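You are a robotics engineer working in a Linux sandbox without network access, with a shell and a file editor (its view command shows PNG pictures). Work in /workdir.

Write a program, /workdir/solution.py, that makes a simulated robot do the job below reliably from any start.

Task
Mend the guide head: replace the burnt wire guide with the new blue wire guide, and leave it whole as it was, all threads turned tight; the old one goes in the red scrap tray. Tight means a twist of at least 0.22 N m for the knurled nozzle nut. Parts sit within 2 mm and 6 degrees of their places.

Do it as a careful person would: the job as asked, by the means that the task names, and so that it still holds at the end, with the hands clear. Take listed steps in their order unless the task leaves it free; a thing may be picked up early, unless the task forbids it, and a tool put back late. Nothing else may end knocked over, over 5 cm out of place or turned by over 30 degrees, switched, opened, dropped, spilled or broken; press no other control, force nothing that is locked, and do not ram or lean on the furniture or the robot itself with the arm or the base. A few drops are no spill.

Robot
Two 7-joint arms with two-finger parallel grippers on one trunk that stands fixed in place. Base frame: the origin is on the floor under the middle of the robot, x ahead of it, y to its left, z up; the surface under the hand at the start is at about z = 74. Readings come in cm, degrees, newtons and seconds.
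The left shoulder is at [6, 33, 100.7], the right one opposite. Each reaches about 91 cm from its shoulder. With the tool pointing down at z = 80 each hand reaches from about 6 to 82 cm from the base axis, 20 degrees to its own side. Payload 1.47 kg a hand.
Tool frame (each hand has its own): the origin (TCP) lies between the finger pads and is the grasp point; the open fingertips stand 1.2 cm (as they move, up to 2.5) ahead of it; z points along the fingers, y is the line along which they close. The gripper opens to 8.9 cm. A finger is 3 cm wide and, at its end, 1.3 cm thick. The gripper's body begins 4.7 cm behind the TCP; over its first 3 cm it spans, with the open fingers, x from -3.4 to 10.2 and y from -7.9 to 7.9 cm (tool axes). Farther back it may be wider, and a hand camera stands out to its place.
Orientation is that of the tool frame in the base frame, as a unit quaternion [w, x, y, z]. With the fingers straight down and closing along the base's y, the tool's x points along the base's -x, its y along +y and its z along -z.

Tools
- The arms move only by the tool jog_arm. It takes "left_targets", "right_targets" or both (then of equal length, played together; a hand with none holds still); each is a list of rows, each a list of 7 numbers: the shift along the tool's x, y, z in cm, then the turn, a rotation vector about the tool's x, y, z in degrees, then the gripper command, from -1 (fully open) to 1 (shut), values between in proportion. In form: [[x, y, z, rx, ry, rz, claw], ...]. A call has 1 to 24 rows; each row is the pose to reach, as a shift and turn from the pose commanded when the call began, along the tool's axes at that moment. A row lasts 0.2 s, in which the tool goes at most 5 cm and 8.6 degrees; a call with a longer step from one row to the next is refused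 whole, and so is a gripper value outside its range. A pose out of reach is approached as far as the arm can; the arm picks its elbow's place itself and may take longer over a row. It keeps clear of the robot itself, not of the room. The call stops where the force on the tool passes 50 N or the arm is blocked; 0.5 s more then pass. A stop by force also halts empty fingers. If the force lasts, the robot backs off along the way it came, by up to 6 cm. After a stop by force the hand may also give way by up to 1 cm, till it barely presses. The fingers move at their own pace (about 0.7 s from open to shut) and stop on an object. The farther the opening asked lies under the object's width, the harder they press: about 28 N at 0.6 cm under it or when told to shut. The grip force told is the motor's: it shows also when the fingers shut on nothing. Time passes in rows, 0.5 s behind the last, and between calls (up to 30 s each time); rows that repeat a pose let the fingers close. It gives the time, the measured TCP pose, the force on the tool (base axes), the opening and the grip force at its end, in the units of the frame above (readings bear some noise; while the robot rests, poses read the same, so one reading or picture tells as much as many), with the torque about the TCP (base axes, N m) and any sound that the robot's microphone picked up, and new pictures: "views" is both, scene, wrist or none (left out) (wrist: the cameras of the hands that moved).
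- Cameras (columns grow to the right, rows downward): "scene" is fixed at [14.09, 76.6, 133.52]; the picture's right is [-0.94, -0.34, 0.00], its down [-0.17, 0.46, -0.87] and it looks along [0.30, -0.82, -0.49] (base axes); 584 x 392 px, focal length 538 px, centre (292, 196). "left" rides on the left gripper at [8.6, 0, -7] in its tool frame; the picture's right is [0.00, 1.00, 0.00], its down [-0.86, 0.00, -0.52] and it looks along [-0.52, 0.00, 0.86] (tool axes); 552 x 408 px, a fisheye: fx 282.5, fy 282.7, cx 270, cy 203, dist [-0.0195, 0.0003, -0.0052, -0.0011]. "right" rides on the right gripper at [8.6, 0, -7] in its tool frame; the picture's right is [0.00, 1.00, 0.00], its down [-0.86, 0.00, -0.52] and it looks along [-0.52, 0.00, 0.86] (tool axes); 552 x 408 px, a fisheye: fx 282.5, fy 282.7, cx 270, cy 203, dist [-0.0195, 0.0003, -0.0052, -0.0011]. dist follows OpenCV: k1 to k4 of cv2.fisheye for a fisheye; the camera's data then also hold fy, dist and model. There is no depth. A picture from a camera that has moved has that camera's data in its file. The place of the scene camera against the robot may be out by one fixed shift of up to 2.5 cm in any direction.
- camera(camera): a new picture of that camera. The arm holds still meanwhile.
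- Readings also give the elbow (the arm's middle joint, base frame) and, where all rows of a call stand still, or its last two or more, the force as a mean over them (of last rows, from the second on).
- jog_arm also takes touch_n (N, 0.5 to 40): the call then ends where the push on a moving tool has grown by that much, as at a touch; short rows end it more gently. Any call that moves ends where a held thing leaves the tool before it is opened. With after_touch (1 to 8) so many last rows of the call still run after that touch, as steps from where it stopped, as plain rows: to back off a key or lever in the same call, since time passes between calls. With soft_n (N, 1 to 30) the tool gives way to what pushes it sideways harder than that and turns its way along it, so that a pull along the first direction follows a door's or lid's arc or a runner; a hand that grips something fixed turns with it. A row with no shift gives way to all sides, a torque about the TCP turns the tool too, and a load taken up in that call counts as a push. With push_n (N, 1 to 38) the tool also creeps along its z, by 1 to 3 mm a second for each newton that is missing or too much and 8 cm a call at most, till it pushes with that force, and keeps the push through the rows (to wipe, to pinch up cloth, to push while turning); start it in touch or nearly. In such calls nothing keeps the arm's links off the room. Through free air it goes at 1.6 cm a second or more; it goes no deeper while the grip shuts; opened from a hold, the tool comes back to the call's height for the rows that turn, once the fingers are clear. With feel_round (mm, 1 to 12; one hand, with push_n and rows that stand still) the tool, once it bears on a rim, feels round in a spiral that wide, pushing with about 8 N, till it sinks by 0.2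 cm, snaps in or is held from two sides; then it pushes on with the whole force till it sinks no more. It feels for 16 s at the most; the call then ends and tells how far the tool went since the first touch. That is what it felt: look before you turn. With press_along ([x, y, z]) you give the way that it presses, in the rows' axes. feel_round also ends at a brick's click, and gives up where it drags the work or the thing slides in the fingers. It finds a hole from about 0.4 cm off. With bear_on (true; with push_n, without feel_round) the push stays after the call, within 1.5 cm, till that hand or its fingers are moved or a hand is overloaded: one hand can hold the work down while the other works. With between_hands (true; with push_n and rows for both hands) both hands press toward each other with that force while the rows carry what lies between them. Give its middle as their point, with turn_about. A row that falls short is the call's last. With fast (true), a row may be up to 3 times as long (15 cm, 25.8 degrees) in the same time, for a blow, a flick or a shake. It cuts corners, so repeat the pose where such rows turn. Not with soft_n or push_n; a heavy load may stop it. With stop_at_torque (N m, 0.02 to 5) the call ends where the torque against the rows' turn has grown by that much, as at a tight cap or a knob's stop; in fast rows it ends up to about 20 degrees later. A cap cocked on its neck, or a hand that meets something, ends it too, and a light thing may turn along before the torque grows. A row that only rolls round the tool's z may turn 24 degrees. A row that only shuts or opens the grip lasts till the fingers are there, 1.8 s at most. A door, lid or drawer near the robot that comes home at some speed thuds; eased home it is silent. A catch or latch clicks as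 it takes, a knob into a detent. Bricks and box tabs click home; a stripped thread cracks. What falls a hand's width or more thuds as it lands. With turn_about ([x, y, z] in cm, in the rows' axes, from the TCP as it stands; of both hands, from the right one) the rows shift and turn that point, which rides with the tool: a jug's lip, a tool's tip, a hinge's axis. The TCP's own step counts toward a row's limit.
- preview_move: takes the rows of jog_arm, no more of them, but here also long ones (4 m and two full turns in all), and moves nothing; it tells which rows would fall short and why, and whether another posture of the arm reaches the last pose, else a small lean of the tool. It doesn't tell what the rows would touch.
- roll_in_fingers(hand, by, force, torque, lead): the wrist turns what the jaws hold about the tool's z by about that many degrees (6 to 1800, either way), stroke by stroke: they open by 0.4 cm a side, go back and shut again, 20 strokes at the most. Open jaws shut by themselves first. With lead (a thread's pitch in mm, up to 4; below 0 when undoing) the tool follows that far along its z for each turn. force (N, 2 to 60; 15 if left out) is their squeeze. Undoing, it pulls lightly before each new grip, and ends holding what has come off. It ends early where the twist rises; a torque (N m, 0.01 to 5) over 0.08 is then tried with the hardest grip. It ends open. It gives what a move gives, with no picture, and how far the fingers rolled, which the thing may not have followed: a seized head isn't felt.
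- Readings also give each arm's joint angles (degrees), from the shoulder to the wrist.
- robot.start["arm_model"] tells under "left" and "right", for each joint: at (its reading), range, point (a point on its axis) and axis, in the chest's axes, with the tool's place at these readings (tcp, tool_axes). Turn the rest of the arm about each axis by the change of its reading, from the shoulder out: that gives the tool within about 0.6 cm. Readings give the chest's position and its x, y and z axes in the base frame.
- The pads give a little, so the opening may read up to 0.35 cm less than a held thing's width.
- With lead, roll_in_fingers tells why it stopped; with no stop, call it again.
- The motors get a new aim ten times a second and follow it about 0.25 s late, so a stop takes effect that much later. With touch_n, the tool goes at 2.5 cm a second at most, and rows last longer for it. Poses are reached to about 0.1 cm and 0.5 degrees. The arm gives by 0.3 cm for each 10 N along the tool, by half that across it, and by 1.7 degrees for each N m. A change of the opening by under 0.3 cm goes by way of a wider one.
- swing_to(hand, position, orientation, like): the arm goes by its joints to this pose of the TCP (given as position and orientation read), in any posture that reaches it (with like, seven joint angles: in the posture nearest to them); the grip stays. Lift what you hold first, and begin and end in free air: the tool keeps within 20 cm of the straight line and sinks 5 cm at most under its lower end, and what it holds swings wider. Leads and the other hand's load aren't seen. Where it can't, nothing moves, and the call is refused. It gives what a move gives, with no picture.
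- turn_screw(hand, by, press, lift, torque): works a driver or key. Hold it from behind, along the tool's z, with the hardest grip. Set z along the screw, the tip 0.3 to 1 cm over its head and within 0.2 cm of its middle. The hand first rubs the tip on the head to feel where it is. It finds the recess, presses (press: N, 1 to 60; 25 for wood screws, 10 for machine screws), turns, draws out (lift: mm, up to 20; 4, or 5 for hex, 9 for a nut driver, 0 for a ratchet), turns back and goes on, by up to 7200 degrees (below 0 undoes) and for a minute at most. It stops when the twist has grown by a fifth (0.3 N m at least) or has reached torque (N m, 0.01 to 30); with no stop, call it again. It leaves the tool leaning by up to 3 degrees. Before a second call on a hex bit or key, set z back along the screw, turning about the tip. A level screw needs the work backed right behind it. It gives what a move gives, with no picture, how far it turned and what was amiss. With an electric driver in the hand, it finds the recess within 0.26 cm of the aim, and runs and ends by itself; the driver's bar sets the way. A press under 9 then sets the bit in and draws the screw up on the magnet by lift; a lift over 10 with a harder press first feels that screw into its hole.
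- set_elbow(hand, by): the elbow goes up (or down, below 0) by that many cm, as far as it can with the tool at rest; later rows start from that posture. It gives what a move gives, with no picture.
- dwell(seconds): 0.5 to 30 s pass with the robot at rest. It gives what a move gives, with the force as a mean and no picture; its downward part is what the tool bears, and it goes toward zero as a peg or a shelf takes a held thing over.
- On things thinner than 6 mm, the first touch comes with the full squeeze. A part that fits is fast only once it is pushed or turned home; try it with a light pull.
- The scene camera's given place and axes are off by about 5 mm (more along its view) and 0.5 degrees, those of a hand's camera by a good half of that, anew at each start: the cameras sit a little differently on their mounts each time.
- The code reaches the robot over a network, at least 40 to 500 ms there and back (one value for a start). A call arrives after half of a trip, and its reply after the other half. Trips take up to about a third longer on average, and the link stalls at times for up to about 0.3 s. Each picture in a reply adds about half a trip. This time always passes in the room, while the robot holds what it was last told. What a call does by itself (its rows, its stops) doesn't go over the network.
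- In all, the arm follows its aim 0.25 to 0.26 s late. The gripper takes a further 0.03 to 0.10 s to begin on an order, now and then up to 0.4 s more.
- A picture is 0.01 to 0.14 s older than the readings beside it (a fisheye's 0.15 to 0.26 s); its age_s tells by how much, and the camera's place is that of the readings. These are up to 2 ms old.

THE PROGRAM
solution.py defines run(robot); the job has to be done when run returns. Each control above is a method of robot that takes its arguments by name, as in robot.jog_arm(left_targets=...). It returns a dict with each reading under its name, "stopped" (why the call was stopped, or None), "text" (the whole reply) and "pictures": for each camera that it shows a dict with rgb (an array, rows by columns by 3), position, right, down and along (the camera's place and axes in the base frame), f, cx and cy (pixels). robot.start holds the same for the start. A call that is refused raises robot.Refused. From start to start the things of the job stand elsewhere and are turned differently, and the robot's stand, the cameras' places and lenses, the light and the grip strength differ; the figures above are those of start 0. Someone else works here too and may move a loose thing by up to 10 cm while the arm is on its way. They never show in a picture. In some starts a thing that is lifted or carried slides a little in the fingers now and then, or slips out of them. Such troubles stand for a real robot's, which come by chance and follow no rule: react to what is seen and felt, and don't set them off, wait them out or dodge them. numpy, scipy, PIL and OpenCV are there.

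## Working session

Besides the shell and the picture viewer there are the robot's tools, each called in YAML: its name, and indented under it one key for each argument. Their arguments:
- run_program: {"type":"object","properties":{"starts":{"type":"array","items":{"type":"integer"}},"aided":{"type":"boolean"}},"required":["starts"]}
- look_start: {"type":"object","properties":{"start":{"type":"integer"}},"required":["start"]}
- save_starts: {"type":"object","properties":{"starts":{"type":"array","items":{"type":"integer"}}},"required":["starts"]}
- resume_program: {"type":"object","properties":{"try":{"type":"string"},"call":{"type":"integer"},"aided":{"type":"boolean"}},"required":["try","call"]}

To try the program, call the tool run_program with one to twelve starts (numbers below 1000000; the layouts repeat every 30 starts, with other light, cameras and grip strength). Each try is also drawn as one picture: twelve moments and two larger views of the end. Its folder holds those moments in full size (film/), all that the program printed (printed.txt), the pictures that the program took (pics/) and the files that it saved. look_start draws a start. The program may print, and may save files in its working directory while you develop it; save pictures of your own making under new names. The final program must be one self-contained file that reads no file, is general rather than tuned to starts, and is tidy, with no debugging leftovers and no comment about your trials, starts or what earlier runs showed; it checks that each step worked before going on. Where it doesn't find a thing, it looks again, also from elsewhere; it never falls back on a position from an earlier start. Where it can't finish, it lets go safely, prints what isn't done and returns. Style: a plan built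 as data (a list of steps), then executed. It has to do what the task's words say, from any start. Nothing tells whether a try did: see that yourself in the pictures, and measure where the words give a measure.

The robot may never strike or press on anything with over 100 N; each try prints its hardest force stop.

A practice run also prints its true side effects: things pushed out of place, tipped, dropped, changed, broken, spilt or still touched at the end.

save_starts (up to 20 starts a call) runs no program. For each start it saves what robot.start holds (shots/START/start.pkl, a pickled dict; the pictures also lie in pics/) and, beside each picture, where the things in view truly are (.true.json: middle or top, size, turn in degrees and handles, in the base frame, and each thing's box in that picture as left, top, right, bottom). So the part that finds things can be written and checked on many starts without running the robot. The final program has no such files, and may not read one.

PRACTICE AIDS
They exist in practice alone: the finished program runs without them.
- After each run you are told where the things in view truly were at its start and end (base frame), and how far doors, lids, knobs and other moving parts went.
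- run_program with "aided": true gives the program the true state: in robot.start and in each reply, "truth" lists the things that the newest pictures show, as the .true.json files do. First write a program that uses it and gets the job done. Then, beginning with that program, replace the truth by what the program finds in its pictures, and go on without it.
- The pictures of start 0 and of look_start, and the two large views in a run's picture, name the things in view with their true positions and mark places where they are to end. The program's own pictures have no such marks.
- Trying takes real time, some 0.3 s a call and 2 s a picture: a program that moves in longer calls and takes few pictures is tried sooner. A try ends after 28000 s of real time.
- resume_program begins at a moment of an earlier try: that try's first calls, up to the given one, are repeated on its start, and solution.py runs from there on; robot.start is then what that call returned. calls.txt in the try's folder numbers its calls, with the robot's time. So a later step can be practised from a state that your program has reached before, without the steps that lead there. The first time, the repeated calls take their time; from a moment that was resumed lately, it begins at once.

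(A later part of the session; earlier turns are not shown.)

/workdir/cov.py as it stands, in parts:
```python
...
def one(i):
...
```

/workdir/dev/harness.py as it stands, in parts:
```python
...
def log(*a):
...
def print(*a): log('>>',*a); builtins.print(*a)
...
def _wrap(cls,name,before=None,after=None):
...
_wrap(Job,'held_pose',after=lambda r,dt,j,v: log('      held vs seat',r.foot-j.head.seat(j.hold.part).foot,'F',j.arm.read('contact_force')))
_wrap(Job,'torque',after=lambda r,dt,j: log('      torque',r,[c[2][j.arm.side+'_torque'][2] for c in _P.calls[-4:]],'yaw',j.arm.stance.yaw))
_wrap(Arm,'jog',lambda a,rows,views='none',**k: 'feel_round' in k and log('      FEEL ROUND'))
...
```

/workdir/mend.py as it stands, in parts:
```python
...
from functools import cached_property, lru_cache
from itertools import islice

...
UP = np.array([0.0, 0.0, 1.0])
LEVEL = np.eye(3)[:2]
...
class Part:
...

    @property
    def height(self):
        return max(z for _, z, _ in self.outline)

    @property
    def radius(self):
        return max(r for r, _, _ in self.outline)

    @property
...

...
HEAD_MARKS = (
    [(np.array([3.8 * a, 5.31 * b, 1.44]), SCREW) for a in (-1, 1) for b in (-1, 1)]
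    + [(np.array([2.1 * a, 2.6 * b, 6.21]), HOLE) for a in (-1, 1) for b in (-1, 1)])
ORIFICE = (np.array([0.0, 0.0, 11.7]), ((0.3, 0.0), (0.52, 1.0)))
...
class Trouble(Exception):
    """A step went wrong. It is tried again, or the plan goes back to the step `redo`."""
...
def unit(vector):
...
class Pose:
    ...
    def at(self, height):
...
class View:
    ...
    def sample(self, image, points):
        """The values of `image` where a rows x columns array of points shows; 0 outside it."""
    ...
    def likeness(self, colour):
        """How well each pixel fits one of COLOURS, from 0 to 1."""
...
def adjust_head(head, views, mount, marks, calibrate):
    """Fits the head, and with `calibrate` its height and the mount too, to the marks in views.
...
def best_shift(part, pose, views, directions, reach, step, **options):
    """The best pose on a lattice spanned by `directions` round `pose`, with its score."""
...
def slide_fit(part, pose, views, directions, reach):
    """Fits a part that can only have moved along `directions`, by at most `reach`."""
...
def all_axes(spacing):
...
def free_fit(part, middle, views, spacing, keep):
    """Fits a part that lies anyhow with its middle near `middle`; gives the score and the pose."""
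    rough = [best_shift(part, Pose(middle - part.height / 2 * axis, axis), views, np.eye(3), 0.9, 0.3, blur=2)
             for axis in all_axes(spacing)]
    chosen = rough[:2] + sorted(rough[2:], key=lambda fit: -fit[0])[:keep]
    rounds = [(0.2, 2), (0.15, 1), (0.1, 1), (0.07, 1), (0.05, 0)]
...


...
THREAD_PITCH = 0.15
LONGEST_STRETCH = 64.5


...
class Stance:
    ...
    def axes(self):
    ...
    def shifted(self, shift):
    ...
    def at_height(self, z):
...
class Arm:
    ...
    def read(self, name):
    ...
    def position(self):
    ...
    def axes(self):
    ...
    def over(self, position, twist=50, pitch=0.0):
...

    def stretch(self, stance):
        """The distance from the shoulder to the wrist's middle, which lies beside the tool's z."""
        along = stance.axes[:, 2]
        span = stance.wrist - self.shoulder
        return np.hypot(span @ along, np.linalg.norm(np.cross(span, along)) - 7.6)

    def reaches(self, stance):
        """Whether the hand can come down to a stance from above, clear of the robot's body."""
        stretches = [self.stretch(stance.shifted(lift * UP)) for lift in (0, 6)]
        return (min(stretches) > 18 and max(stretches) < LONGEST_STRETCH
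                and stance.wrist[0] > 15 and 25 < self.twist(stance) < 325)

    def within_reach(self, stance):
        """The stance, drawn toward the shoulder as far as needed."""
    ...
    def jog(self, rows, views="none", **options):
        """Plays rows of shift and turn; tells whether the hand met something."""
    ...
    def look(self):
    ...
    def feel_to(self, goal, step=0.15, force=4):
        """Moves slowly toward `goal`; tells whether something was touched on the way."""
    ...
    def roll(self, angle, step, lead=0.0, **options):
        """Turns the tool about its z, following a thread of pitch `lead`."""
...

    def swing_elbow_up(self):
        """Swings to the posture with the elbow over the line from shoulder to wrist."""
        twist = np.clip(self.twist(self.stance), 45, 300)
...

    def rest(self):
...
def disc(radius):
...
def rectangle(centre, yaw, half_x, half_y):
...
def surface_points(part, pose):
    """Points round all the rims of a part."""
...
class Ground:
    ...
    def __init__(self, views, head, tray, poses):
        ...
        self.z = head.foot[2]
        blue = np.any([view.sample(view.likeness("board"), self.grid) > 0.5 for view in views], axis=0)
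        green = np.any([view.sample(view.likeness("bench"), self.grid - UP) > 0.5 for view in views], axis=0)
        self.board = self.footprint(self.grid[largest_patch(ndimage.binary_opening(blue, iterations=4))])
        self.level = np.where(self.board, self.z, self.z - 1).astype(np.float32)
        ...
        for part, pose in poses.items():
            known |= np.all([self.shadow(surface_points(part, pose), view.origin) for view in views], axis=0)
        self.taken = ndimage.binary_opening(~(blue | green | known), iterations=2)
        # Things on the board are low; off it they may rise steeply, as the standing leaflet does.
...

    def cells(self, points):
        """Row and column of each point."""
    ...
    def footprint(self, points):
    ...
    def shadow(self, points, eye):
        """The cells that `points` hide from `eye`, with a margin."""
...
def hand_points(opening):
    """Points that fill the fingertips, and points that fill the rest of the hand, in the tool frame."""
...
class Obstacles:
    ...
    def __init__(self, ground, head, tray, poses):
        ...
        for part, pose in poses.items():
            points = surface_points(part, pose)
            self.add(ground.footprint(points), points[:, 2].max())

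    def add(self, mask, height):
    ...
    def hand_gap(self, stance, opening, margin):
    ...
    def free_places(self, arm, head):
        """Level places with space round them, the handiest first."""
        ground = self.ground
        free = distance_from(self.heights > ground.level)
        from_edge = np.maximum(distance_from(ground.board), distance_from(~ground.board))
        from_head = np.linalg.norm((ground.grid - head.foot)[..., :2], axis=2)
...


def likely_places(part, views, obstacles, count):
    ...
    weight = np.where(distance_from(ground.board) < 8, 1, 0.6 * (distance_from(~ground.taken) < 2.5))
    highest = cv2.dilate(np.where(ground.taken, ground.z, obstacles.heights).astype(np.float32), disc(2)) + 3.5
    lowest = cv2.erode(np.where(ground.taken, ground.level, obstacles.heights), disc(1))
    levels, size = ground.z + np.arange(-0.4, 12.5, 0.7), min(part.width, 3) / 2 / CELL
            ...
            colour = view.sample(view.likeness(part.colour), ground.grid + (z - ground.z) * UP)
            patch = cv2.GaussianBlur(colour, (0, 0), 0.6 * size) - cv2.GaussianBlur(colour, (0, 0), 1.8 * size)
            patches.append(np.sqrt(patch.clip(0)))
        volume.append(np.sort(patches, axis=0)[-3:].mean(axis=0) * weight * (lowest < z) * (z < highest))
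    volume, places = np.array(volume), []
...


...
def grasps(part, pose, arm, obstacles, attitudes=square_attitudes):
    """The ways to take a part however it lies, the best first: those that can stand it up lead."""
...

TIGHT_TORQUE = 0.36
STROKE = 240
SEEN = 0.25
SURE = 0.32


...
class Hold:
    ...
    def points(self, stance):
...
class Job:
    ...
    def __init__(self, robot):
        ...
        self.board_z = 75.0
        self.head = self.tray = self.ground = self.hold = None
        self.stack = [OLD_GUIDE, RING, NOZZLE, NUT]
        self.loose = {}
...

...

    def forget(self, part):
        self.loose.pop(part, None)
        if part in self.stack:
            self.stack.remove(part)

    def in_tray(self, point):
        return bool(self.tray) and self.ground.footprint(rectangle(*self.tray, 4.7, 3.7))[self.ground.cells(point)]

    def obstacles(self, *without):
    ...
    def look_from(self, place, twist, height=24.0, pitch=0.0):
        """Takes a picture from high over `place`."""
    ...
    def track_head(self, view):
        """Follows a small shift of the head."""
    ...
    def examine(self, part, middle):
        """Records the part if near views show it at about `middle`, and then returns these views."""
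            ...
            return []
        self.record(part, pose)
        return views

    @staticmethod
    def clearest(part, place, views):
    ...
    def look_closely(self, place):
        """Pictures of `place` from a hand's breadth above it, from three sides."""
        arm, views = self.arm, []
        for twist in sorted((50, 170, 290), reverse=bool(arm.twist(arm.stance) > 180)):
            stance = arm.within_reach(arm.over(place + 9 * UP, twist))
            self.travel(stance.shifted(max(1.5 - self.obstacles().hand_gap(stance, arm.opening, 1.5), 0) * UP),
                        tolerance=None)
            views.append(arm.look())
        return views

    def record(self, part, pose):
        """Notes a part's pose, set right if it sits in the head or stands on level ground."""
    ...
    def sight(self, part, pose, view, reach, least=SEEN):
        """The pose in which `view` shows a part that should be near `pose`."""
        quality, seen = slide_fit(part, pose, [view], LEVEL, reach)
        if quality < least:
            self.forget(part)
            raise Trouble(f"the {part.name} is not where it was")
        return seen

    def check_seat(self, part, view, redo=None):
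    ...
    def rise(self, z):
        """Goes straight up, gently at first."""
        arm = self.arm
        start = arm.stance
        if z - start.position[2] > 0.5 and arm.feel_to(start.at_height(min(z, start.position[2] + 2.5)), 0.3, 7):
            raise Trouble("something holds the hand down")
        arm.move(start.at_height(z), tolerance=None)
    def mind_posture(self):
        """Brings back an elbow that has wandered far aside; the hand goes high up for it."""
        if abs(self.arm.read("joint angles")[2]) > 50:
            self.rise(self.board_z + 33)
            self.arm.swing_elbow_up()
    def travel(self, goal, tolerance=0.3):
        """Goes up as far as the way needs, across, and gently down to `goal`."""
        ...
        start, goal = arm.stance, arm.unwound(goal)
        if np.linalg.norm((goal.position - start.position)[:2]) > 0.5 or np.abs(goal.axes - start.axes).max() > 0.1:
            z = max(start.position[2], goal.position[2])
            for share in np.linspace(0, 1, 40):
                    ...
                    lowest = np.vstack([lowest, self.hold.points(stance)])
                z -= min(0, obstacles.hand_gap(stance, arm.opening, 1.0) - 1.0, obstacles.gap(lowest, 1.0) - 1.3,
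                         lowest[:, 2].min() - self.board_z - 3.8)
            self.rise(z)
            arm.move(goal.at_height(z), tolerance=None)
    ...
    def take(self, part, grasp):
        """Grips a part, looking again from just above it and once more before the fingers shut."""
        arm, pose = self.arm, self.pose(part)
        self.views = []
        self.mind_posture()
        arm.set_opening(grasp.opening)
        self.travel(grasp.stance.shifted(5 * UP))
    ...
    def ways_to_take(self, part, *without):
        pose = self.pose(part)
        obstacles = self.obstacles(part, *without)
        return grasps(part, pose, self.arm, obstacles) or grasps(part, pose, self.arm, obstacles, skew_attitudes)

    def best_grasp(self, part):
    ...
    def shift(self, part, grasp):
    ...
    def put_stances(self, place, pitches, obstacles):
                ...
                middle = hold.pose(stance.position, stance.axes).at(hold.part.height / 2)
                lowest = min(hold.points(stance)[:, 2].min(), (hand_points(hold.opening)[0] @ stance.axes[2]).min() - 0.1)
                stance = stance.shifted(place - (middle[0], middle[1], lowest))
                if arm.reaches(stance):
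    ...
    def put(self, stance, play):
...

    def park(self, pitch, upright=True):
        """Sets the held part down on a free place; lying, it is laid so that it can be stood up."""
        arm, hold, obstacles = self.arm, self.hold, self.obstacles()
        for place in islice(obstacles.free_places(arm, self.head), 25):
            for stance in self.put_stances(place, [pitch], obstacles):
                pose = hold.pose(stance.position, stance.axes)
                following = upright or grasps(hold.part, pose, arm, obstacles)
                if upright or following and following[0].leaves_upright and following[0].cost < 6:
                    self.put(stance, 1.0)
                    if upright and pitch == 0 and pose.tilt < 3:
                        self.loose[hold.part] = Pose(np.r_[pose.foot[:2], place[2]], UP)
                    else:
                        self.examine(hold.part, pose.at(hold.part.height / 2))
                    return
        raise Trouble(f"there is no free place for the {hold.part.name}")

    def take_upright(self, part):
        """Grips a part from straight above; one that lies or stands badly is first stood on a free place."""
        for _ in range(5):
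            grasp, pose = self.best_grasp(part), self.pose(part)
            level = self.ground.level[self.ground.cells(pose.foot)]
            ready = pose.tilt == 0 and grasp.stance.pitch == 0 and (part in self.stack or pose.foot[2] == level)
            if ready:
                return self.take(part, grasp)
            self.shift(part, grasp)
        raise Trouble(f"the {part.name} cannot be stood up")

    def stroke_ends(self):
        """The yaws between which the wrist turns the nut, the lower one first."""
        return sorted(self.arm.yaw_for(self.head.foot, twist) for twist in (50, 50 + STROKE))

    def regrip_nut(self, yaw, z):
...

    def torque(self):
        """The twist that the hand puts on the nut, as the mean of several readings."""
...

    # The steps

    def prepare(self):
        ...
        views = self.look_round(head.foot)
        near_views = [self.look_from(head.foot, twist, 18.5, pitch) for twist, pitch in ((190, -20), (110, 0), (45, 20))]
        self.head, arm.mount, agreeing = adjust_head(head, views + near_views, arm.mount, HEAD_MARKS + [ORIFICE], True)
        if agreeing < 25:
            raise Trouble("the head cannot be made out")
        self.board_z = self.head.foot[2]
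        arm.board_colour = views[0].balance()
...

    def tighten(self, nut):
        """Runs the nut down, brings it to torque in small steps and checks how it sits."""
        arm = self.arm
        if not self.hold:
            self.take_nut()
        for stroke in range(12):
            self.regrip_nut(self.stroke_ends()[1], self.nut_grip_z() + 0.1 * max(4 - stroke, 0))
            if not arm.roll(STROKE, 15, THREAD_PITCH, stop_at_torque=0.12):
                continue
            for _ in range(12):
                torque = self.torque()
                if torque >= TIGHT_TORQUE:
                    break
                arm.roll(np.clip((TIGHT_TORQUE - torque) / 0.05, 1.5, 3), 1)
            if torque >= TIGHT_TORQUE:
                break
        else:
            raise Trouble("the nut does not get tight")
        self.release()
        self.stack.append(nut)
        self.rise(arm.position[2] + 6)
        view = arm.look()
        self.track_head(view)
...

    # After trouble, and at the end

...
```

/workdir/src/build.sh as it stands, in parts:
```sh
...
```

```bash
cd /workdir; rm -rf src_v2; cp -r src src_v2; python3 - <<'E'
import re
def sub(path,old,new):
    s=open(path).read(); assert s.count(old)==1,(path,old,s.count(old)); open(path,'w').write(s.replace(old,new))
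A='src/3_arm.py'; J='src/5_job.py'
sub(A,'''LONGEST_STRETCH = 64.5
''','''UPPER_ARM, FOREARM = 29.8, 36.5
LONGEST_STRETCH = 64.5
''')
sub(A,'''    @property
    def wrist(self):
        return self.position - 24.7 * self.axes[:, 2]
''','''    @property
    def wrist(self):
        return self.position - 24.7 * self.axes[:, 2]
''')
sub(A,'''    def stretch(self, stance):
        """The distance from the shoulder to the wrist's middle, which lies beside the tool's z."""
        along = stance.axes[:, 2]
        span = stance.wrist - self.shoulder
        return np.hypot(span @ along, np.linalg.norm(np.cross(span, along)) - 7.6)

    def reaches(self, stance):
        """Whether the hand can come down to a stance from above, clear of the robot's body."""
        stretches = [self.stretch(stance.shifted(lift * UP)) for lift in (0, 6)]
        return (min(stretches) > 18 and max(stretches) < LONGEST_STRETCH
                and stance.wrist[0] > 15 and 25 < self.twist(stance) < 325)
''','''    def span(self, stance):
        """The way from the shoulder to the wrist's middle, which lies beside the tool's z."""
        along, span = stance.axes[:, 2], stance.wrist - self.shoulder
        return span - 7.6 * unit(span - (span @ along) * along)

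    def stretch(self, stance):
        return np.linalg.norm(self.span(stance))

    def bend(self, stance):
        """How far the tool hangs down from the forearm's line; near 0 the wrist flips over."""
        span, stretch, along = self.span(stance), self.stretch(stance), stance.axes[:, 2]
        droop = np.arccos((FOREARM ** 2 + stretch ** 2 - UPPER_ARM ** 2) / (2 * FOREARM * stretch))
        outward = np.arctan2(along @ unit(span * (1, 1, 0)), -along[2])
        return np.degrees(np.arccos(-span[2] / stretch) - droop - outward)

    def reaches(self, stance):
        """Whether the hand can come down to a stance from above, clear of the robot's body."""
        stretches = [self.stretch(stance.shifted(lift * UP)) for lift in (0, 6)]
        return (min(stretches) > 18 and max(stretches) < LONGEST_STRETCH and self.bend(stance) > 10
                and stance.wrist[0] > 15 and 25 < self.twist(stance) < 325)
''')
sub(A,'''    def swing_elbow_up(self):
''','''    @property
    def contorted(self):
        """Whether the elbow has wandered far aside or the wrist has flipped over."""
        joints = self.read("joint angles")
        return abs(joints[2]) > 50 or abs(joints[4]) > 100 or joints[5] < 0

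    def swing_elbow_up(self):
''')
sub(J,'''TIGHT_TORQUE = 0.36
STROKE = 240
SEEN = 0.25
SURE = 0.32
''','''TIGHT_TORQUE = 0.22
FIRM_TORQUE = 0.30
STROKE = 240
# Scores of a part's fit in the pictures: where it is expected, and where it is found anew.
SEEN = 0.25
SURE = 0.32
''')
sub(J,'''        self.head = self.tray = self.ground = self.hold = None
''','''        self.head = self.tray = self.ground = self.hold = self.just_examined = None
''')
sub(J,'''    def forget(self, part):
        self.loose.pop(part, None)
''','''    def forget(self, part):
        self.just_examined = None
        self.loose.pop(part, None)
''')
sub(J,'''        self.record(part, pose)
        return views
''','''        self.record(part, pose)
        self.just_examined = part
        return views
''')
sub(J,'''        arm, views = self.arm, []
        for twist in sorted((50, 170, 290), reverse=bool(arm.twist(arm.stance) > 180)):
            stance = arm.within_reach(arm.over(place + 9 * UP, twist))
            self.travel(stance.shifted(max(1.5 - self.obstacles().hand_gap(stance, arm.opening, 1.5), 0) * UP),
                        tolerance=None)
''','''        arm, views = self.arm, []
        self.mind_posture()
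        for twist in sorted((50, 170, 290), reverse=bool(arm.twist(arm.stance) > 180)):
            stance = arm.within_reach(arm.over(place + 9 * UP, twist))
            gap = self.obstacles().hand_gap(stance, arm.opening, 1.5)
            self.travel(stance.shifted(max(1.5 - gap, 0) * UP), tolerance=None)
''')
sub(J,'''        quality, seen = slide_fit(part, pose, [view], LEVEL, reach)
        if quality < least:
''','''        quality, seen = slide_fit(part, pose, [view], LEVEL, reach)
        if quality < SURE and part is self.just_examined:
            return pose  # Three near views count for more than a poor one.
        if quality < least:
''')
sub(J,'''        """Brings back an elbow that has wandered far aside; the hand goes high up for it."""
        if abs(self.arm.read("joint angles")[2]) > 50:
''','''        """Brings a contorted arm back to its plain posture; the hand goes high up for it."""
        if self.arm.contorted:
''')
s=open(J).read()
a=s.index('    def park(self, pitch'); b=s.index('    def stroke_ends')
s=s[:a]+'''    def park(self, pitch, upright=True):
        """Sets the held part down on a free place; lying, it is laid so that it can be stood up."""
        arm, hold, obstacles = self.arm, self.hold, self.obstacles()

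        def stances():
            for place in islice(obstacles.free_places(arm, self.head), 25):
                yield from self.put_stances(place, [pitch], obstacles)

        def handy(stance):
            following = grasps(hold.part, hold.pose(stance.position, stance.axes), arm, obstacles)
            return following and following[0].leaves_upright and following[0].cost < 6

        stance = next(stances() if upright else chain(filter(handy, stances()), stances()), None)
        if not stance:
            raise Trouble(f"there is no free place for the {hold.part.name}")
        pose = self.put(stance, 1.0)
        if upright and pitch == 0 and pose.tilt < 3:
            self.record(hold.part, pose)
        else:
            self.examine(hold.part, pose.at(hold.part.height / 2))

    def take_upright(self, part):
        """Grips a part from straight above; one that lies or stands badly is first stood up."""
        for _ in range(5):
            grasp, pose = self.best_grasp(part), self.pose(part)
            if pose.tilt == 0 and grasp.stance.pitch == 0 and grasp.leaves_upright:
                return self.take(part, grasp)
            self.shift(part, grasp)
        raise Trouble(f"the {part.name} cannot be stood up")

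'''+s[b:]
a=s.index('    def torque(self)'); b=s.index('    # The steps')
s=s[:a]+'''    def twist_home(self):
        """Twists the seated nut on in small steps; gives the highest torque that it bore at rest.

        Single readings chatter, so the torque is the mean of all readings of two steps.
        """
        arm, readings, torque = self.arm, [], 0.0
        self.regrip_nut(self.stroke_ends()[1], self.nut_grip_z())
        for _ in range(20):
            arm.roll(4, 2)
            for _ in range(8):
                arm.jog(np.zeros((2, 6)))
                readings.append(arm.read("torque")[2])
            torque = max(torque, sum(readings[-16:]) / 16)
            if torque >= FIRM_TORQUE:
                break
        return torque

'''+s[b:]
a=s.index('    def tighten(self'); b=s.index('    # After trouble')
s=s[:a]+'''    def tighten(self, nut):
        """Runs the nut down and twists it till it is firm, or twice found tight; checks how it sits."""
        arm, torques = self.arm, [0.0, 0.0]
        if not self.hold:
            self.take_nut()
        for stroke in range(10):
            self.regrip_nut(self.stroke_ends()[1], self.nut_grip_z() + 0.1 * max(4 - stroke, 0))
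            if arm.roll(STROKE, 15, THREAD_PITCH, stop_at_torque=0.12):
                torques = sorted([*torques, self.twist_home()])
            if torques[-1] >= FIRM_TORQUE or torques[-2] >= TIGHT_TORQUE:
                break
        self.release()
        self.stack.append(nut)
        self.rise(arm.position[2] + 6)
        view = arm.look()
        self.track_head(view)
        self.check_seat(nut, view, redo=("unscrew", nut))
        if torques[-1] < TIGHT_TORQUE:
            raise Trouble("the nut does not get tight")
        print(f"The nut bears {torques[-1]:.2f} N m.")

'''+s[b:]
open(J,'w').write(s)
sub('src/1_data.py','from itertools import islice','from itertools import chain, islice')
sub('dev/harness.py','''_wrap(Job,'torque',after=lambda r,dt,j: log('      torque',r,[c[2][j.arm.side+'_torque'][2] for c in _P.calls[-4:]],'yaw',j.arm.stance.yaw))''','''_wrap(Job,'twist_home',after=lambda r,dt,j: log('      torque',r,'turned',j.stroke_ends()[1]-j.arm.stance.yaw))''')
E
src/build.sh; awk 'length>108{print FILENAME": "FNR": "length}' src/*.py; python3 -m pyflakes mend.py 2>&1 | head; cat cov.py | head -30
```

```text
src/2_vision.py: 303: 110
src/4_map.py: 62: 109
src/4_map.py: 69: 109
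src/4_map.py: 166: 111
src/4_map.py: 174: 111
src/5_job.py: 53: 115
src/5_job.py: 192: 113
src/5_job.py: 206: 116
src/5_job.py: 213: 113
src/5_job.py: 256: 113
src/5_job.py: 291: 122
src/5_job.py: 404: 121
src/5_job.py: 405: 119
python3.13: No module named pyflakes
import os; os.environ['OMP_NUM_THREADS']='1'; os.environ['OPENBLAS_NUM_THREADS']='1'
from lc import *
import sys,time
from multiprocessing import Pool
r=load('019_start9'); V=r.before(278,4); head=r.head; tray=find_tray(V,head.foot)
poses={NUT:Pose(np.array([44.5,8,75.]),UP),RING:Pose(np.array([35,21,75.]),UP)}
g=Ground(V,head,tray,{**poses,NEW_GUIDE:Pose(np.array([43.8,3.5,75.7]),np.array([-.96,.1,.25]))}); ob=Obstacles(g,head,tray,poses)
def one(i):
    rng=np.random.default_rng(i); part,tilt=[(NEW_GUIDE,77),(NOZZLE,109),(NEW_GUIDE,0),(RING,0)][i%4]
    while 1:
        b=rng.uniform(0,6.28); t=np.radians(tilt); ax=np.array([np.sin(t)*np.cos(b),np.sin(t)*np.sin(b),np.cos(t)])
        pose=Pose(np.array([rng.uniform(24,58),rng.uniform(-10,17),0]),ax); P=surface_points(part,pose); h=ob.heights[g.cells(P)]
        if h.max()-h.min()>0.01 or h.max()>77.5: continue
        pose.foot[2]+=h.max()-P[:,2].min(); P=surface_points(part,pose)
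        near=cv2.dilate(ob.heights,disc(1.2))[g.cells(P)].max()>h.max()+.3
        if near: break
    t0=time.time(); a=grasps(part,pose,r.arm,ob); s=a or grasps(part,pose,r.arm,ob,skew_attitudes)
    return i%4,round(h.max()-75,1),bool(a),bool(s),pose.at(part.height/2),time.time()-t0
if __name__=='__main__':
    with Pool(2) as P: R=P.map(one,range(24))
    for k in range(4):
        X=[x for x in R if x[0]==k]; print(k,len(X),'square',sum(x[2] for x in X),'any',sum(x[3] for x in X),'fails',[(x[1],x[4][:2].round(1).tolist()) for x in X if not x[3]])
    print(max(x[5] for x in R))
```

```bash
cd /workdir; python3 - <<'E'
def sub(path,old,new):
    s=open(path).read(); assert s.count(old)==1,(path,old,s.count(old)); open(path,'w').write(s.replace(old,new))
V='src/2_vision.py'; M='src/4_map.py'; J='src/5_job.py'
sub(V,'''    rough = [best_shift(part, Pose(middle - part.height / 2 * axis, axis), views, np.eye(3), 0.9, 0.3, blur=2)
             for axis in all_axes(spacing)]
''','''    poses = [Pose(middle - part.height / 2 * axis, axis) for axis in all_axes(spacing)]
    rough = [best_shift(part, pose, views, np.eye(3), 0.9, 0.3, blur=2) for pose in poses]
''')
sub(M,'''        blue = np.any([view.sample(view.likeness("board"), self.grid) > 0.5 for view in views], axis=0)
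        green = np.any([view.sample(view.likeness("bench"), self.grid - UP) > 0.5 for view in views], axis=0)
''','''        blue, green = (np.any([view.sample(view.likeness(colour), grid) > 0.5 for view in views], axis=0)
                       for colour, grid in (("board", self.grid), ("bench", self.grid - UP)))
''')
sub(M,'''            known |= np.all([self.shadow(surface_points(part, pose), view.origin) for view in views], axis=0)
''','''            points = surface_points(part, pose)
            known |= np.all([self.shadow(points, view.origin) for view in views], axis=0)
''')
sub(M,'''    highest = cv2.dilate(np.where(ground.taken, ground.z, obstacles.heights).astype(np.float32), disc(2)) + 3.5
''','''    named = np.where(ground.taken, ground.z, obstacles.heights).astype(np.float32)
    highest = cv2.dilate(named, disc(2)) + 3.5
''')
sub(M,'''            patch = cv2.GaussianBlur(colour, (0, 0), 0.6 * size) - cv2.GaussianBlur(colour, (0, 0), 1.8 * size)
            patches.append(np.sqrt(patch.clip(0)))
''','''            narrow, wide = (cv2.GaussianBlur(colour, (0, 0), share * size) for share in (0.6, 1.8))
            patches.append(np.sqrt((narrow - wide).clip(0)))
''')
sub(J,'''        return bool(self.tray) and self.ground.footprint(rectangle(*self.tray, 4.7, 3.7))[self.ground.cells(point)]
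''','''        ground = self.ground
        return bool(self.tray) and ground.footprint(rectangle(*self.tray, 4.7, 3.7))[ground.cells(point)]
''')
sub(J,'''        start = arm.stance
        if z - start.position[2] > 0.5 and arm.feel_to(start.at_height(min(z, start.position[2] + 2.5)), 0.3, 7):
''','''        start, lift = arm.stance, min(z - arm.position[2], 2.5)
        if lift > 0.5 and arm.feel_to(start.shifted(lift * UP), 0.3, 7):
''')
sub(J,'''        if np.linalg.norm((goal.position - start.position)[:2]) > 0.5 or np.abs(goal.axes - start.axes).max() > 0.1:
''','''        across = np.linalg.norm((goal.position - start.position)[:2])
        if across > 0.5 or np.abs(goal.axes - start.axes).max() > 0.1:
''')
sub(J,'''                z -= min(0, obstacles.hand_gap(stance, arm.opening, 1.0) - 1.0, obstacles.gap(lowest, 1.0) - 1.3,
                         lowest[:, 2].min() - self.board_z - 3.8)
''','''                z += max(0, 1.0 - obstacles.hand_gap(stance, arm.opening, 1.0),
                         1.3 - obstacles.gap(lowest, 1.0), self.board_z + 3.8 - lowest[:, 2].min())
''')
sub(J,'''        pose = self.pose(part)
        obstacles = self.obstacles(part, *without)
        return grasps(part, pose, self.arm, obstacles) or grasps(part, pose, self.arm, obstacles, skew_attitudes)
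''','''        arm, pose = self.arm, self.pose(part)
        obstacles = self.obstacles(part, *without)
        return grasps(part, pose, arm, obstacles) or grasps(part, pose, arm, obstacles, skew_attitudes)
''')
sub(J,'''                lowest = min(hold.points(stance)[:, 2].min(), (hand_points(hold.opening)[0] @ stance.axes[2]).min() - 0.1)
''','''                fingertips = hand_points(hold.opening)[0] @ stance.axes[2]
                lowest = min(hold.points(stance)[:, 2].min(), fingertips.min() - 0.1)
''')
sub(J,'''        near_views = [self.look_from(head.foot, twist, 18.5, pitch) for twist, pitch in ((190, -20), (110, 0), (45, 20))]
        self.head, arm.mount, agreeing = adjust_head(head, views + near_views, arm.mount, HEAD_MARKS + [ORIFICE], True)
''','''        near_views = [self.look_from(head.foot, twist, 18.5, pitch)
                      for twist, pitch in ((190, -20), (110, 0), (45, 20))]
        marks = HEAD_MARKS + [ORIFICE]
        self.head, arm.mount, agreeing = adjust_head(head, views + near_views, arm.mount, marks, True)
''')
E
src/build.sh; awk 'length>108{print FILENAME": "FNR": "length}' src/*.py; python3 -c "import ast;ast.parse(open('mend.py').read())"; cp mend.py solution.py
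```

```text
(no output)
```

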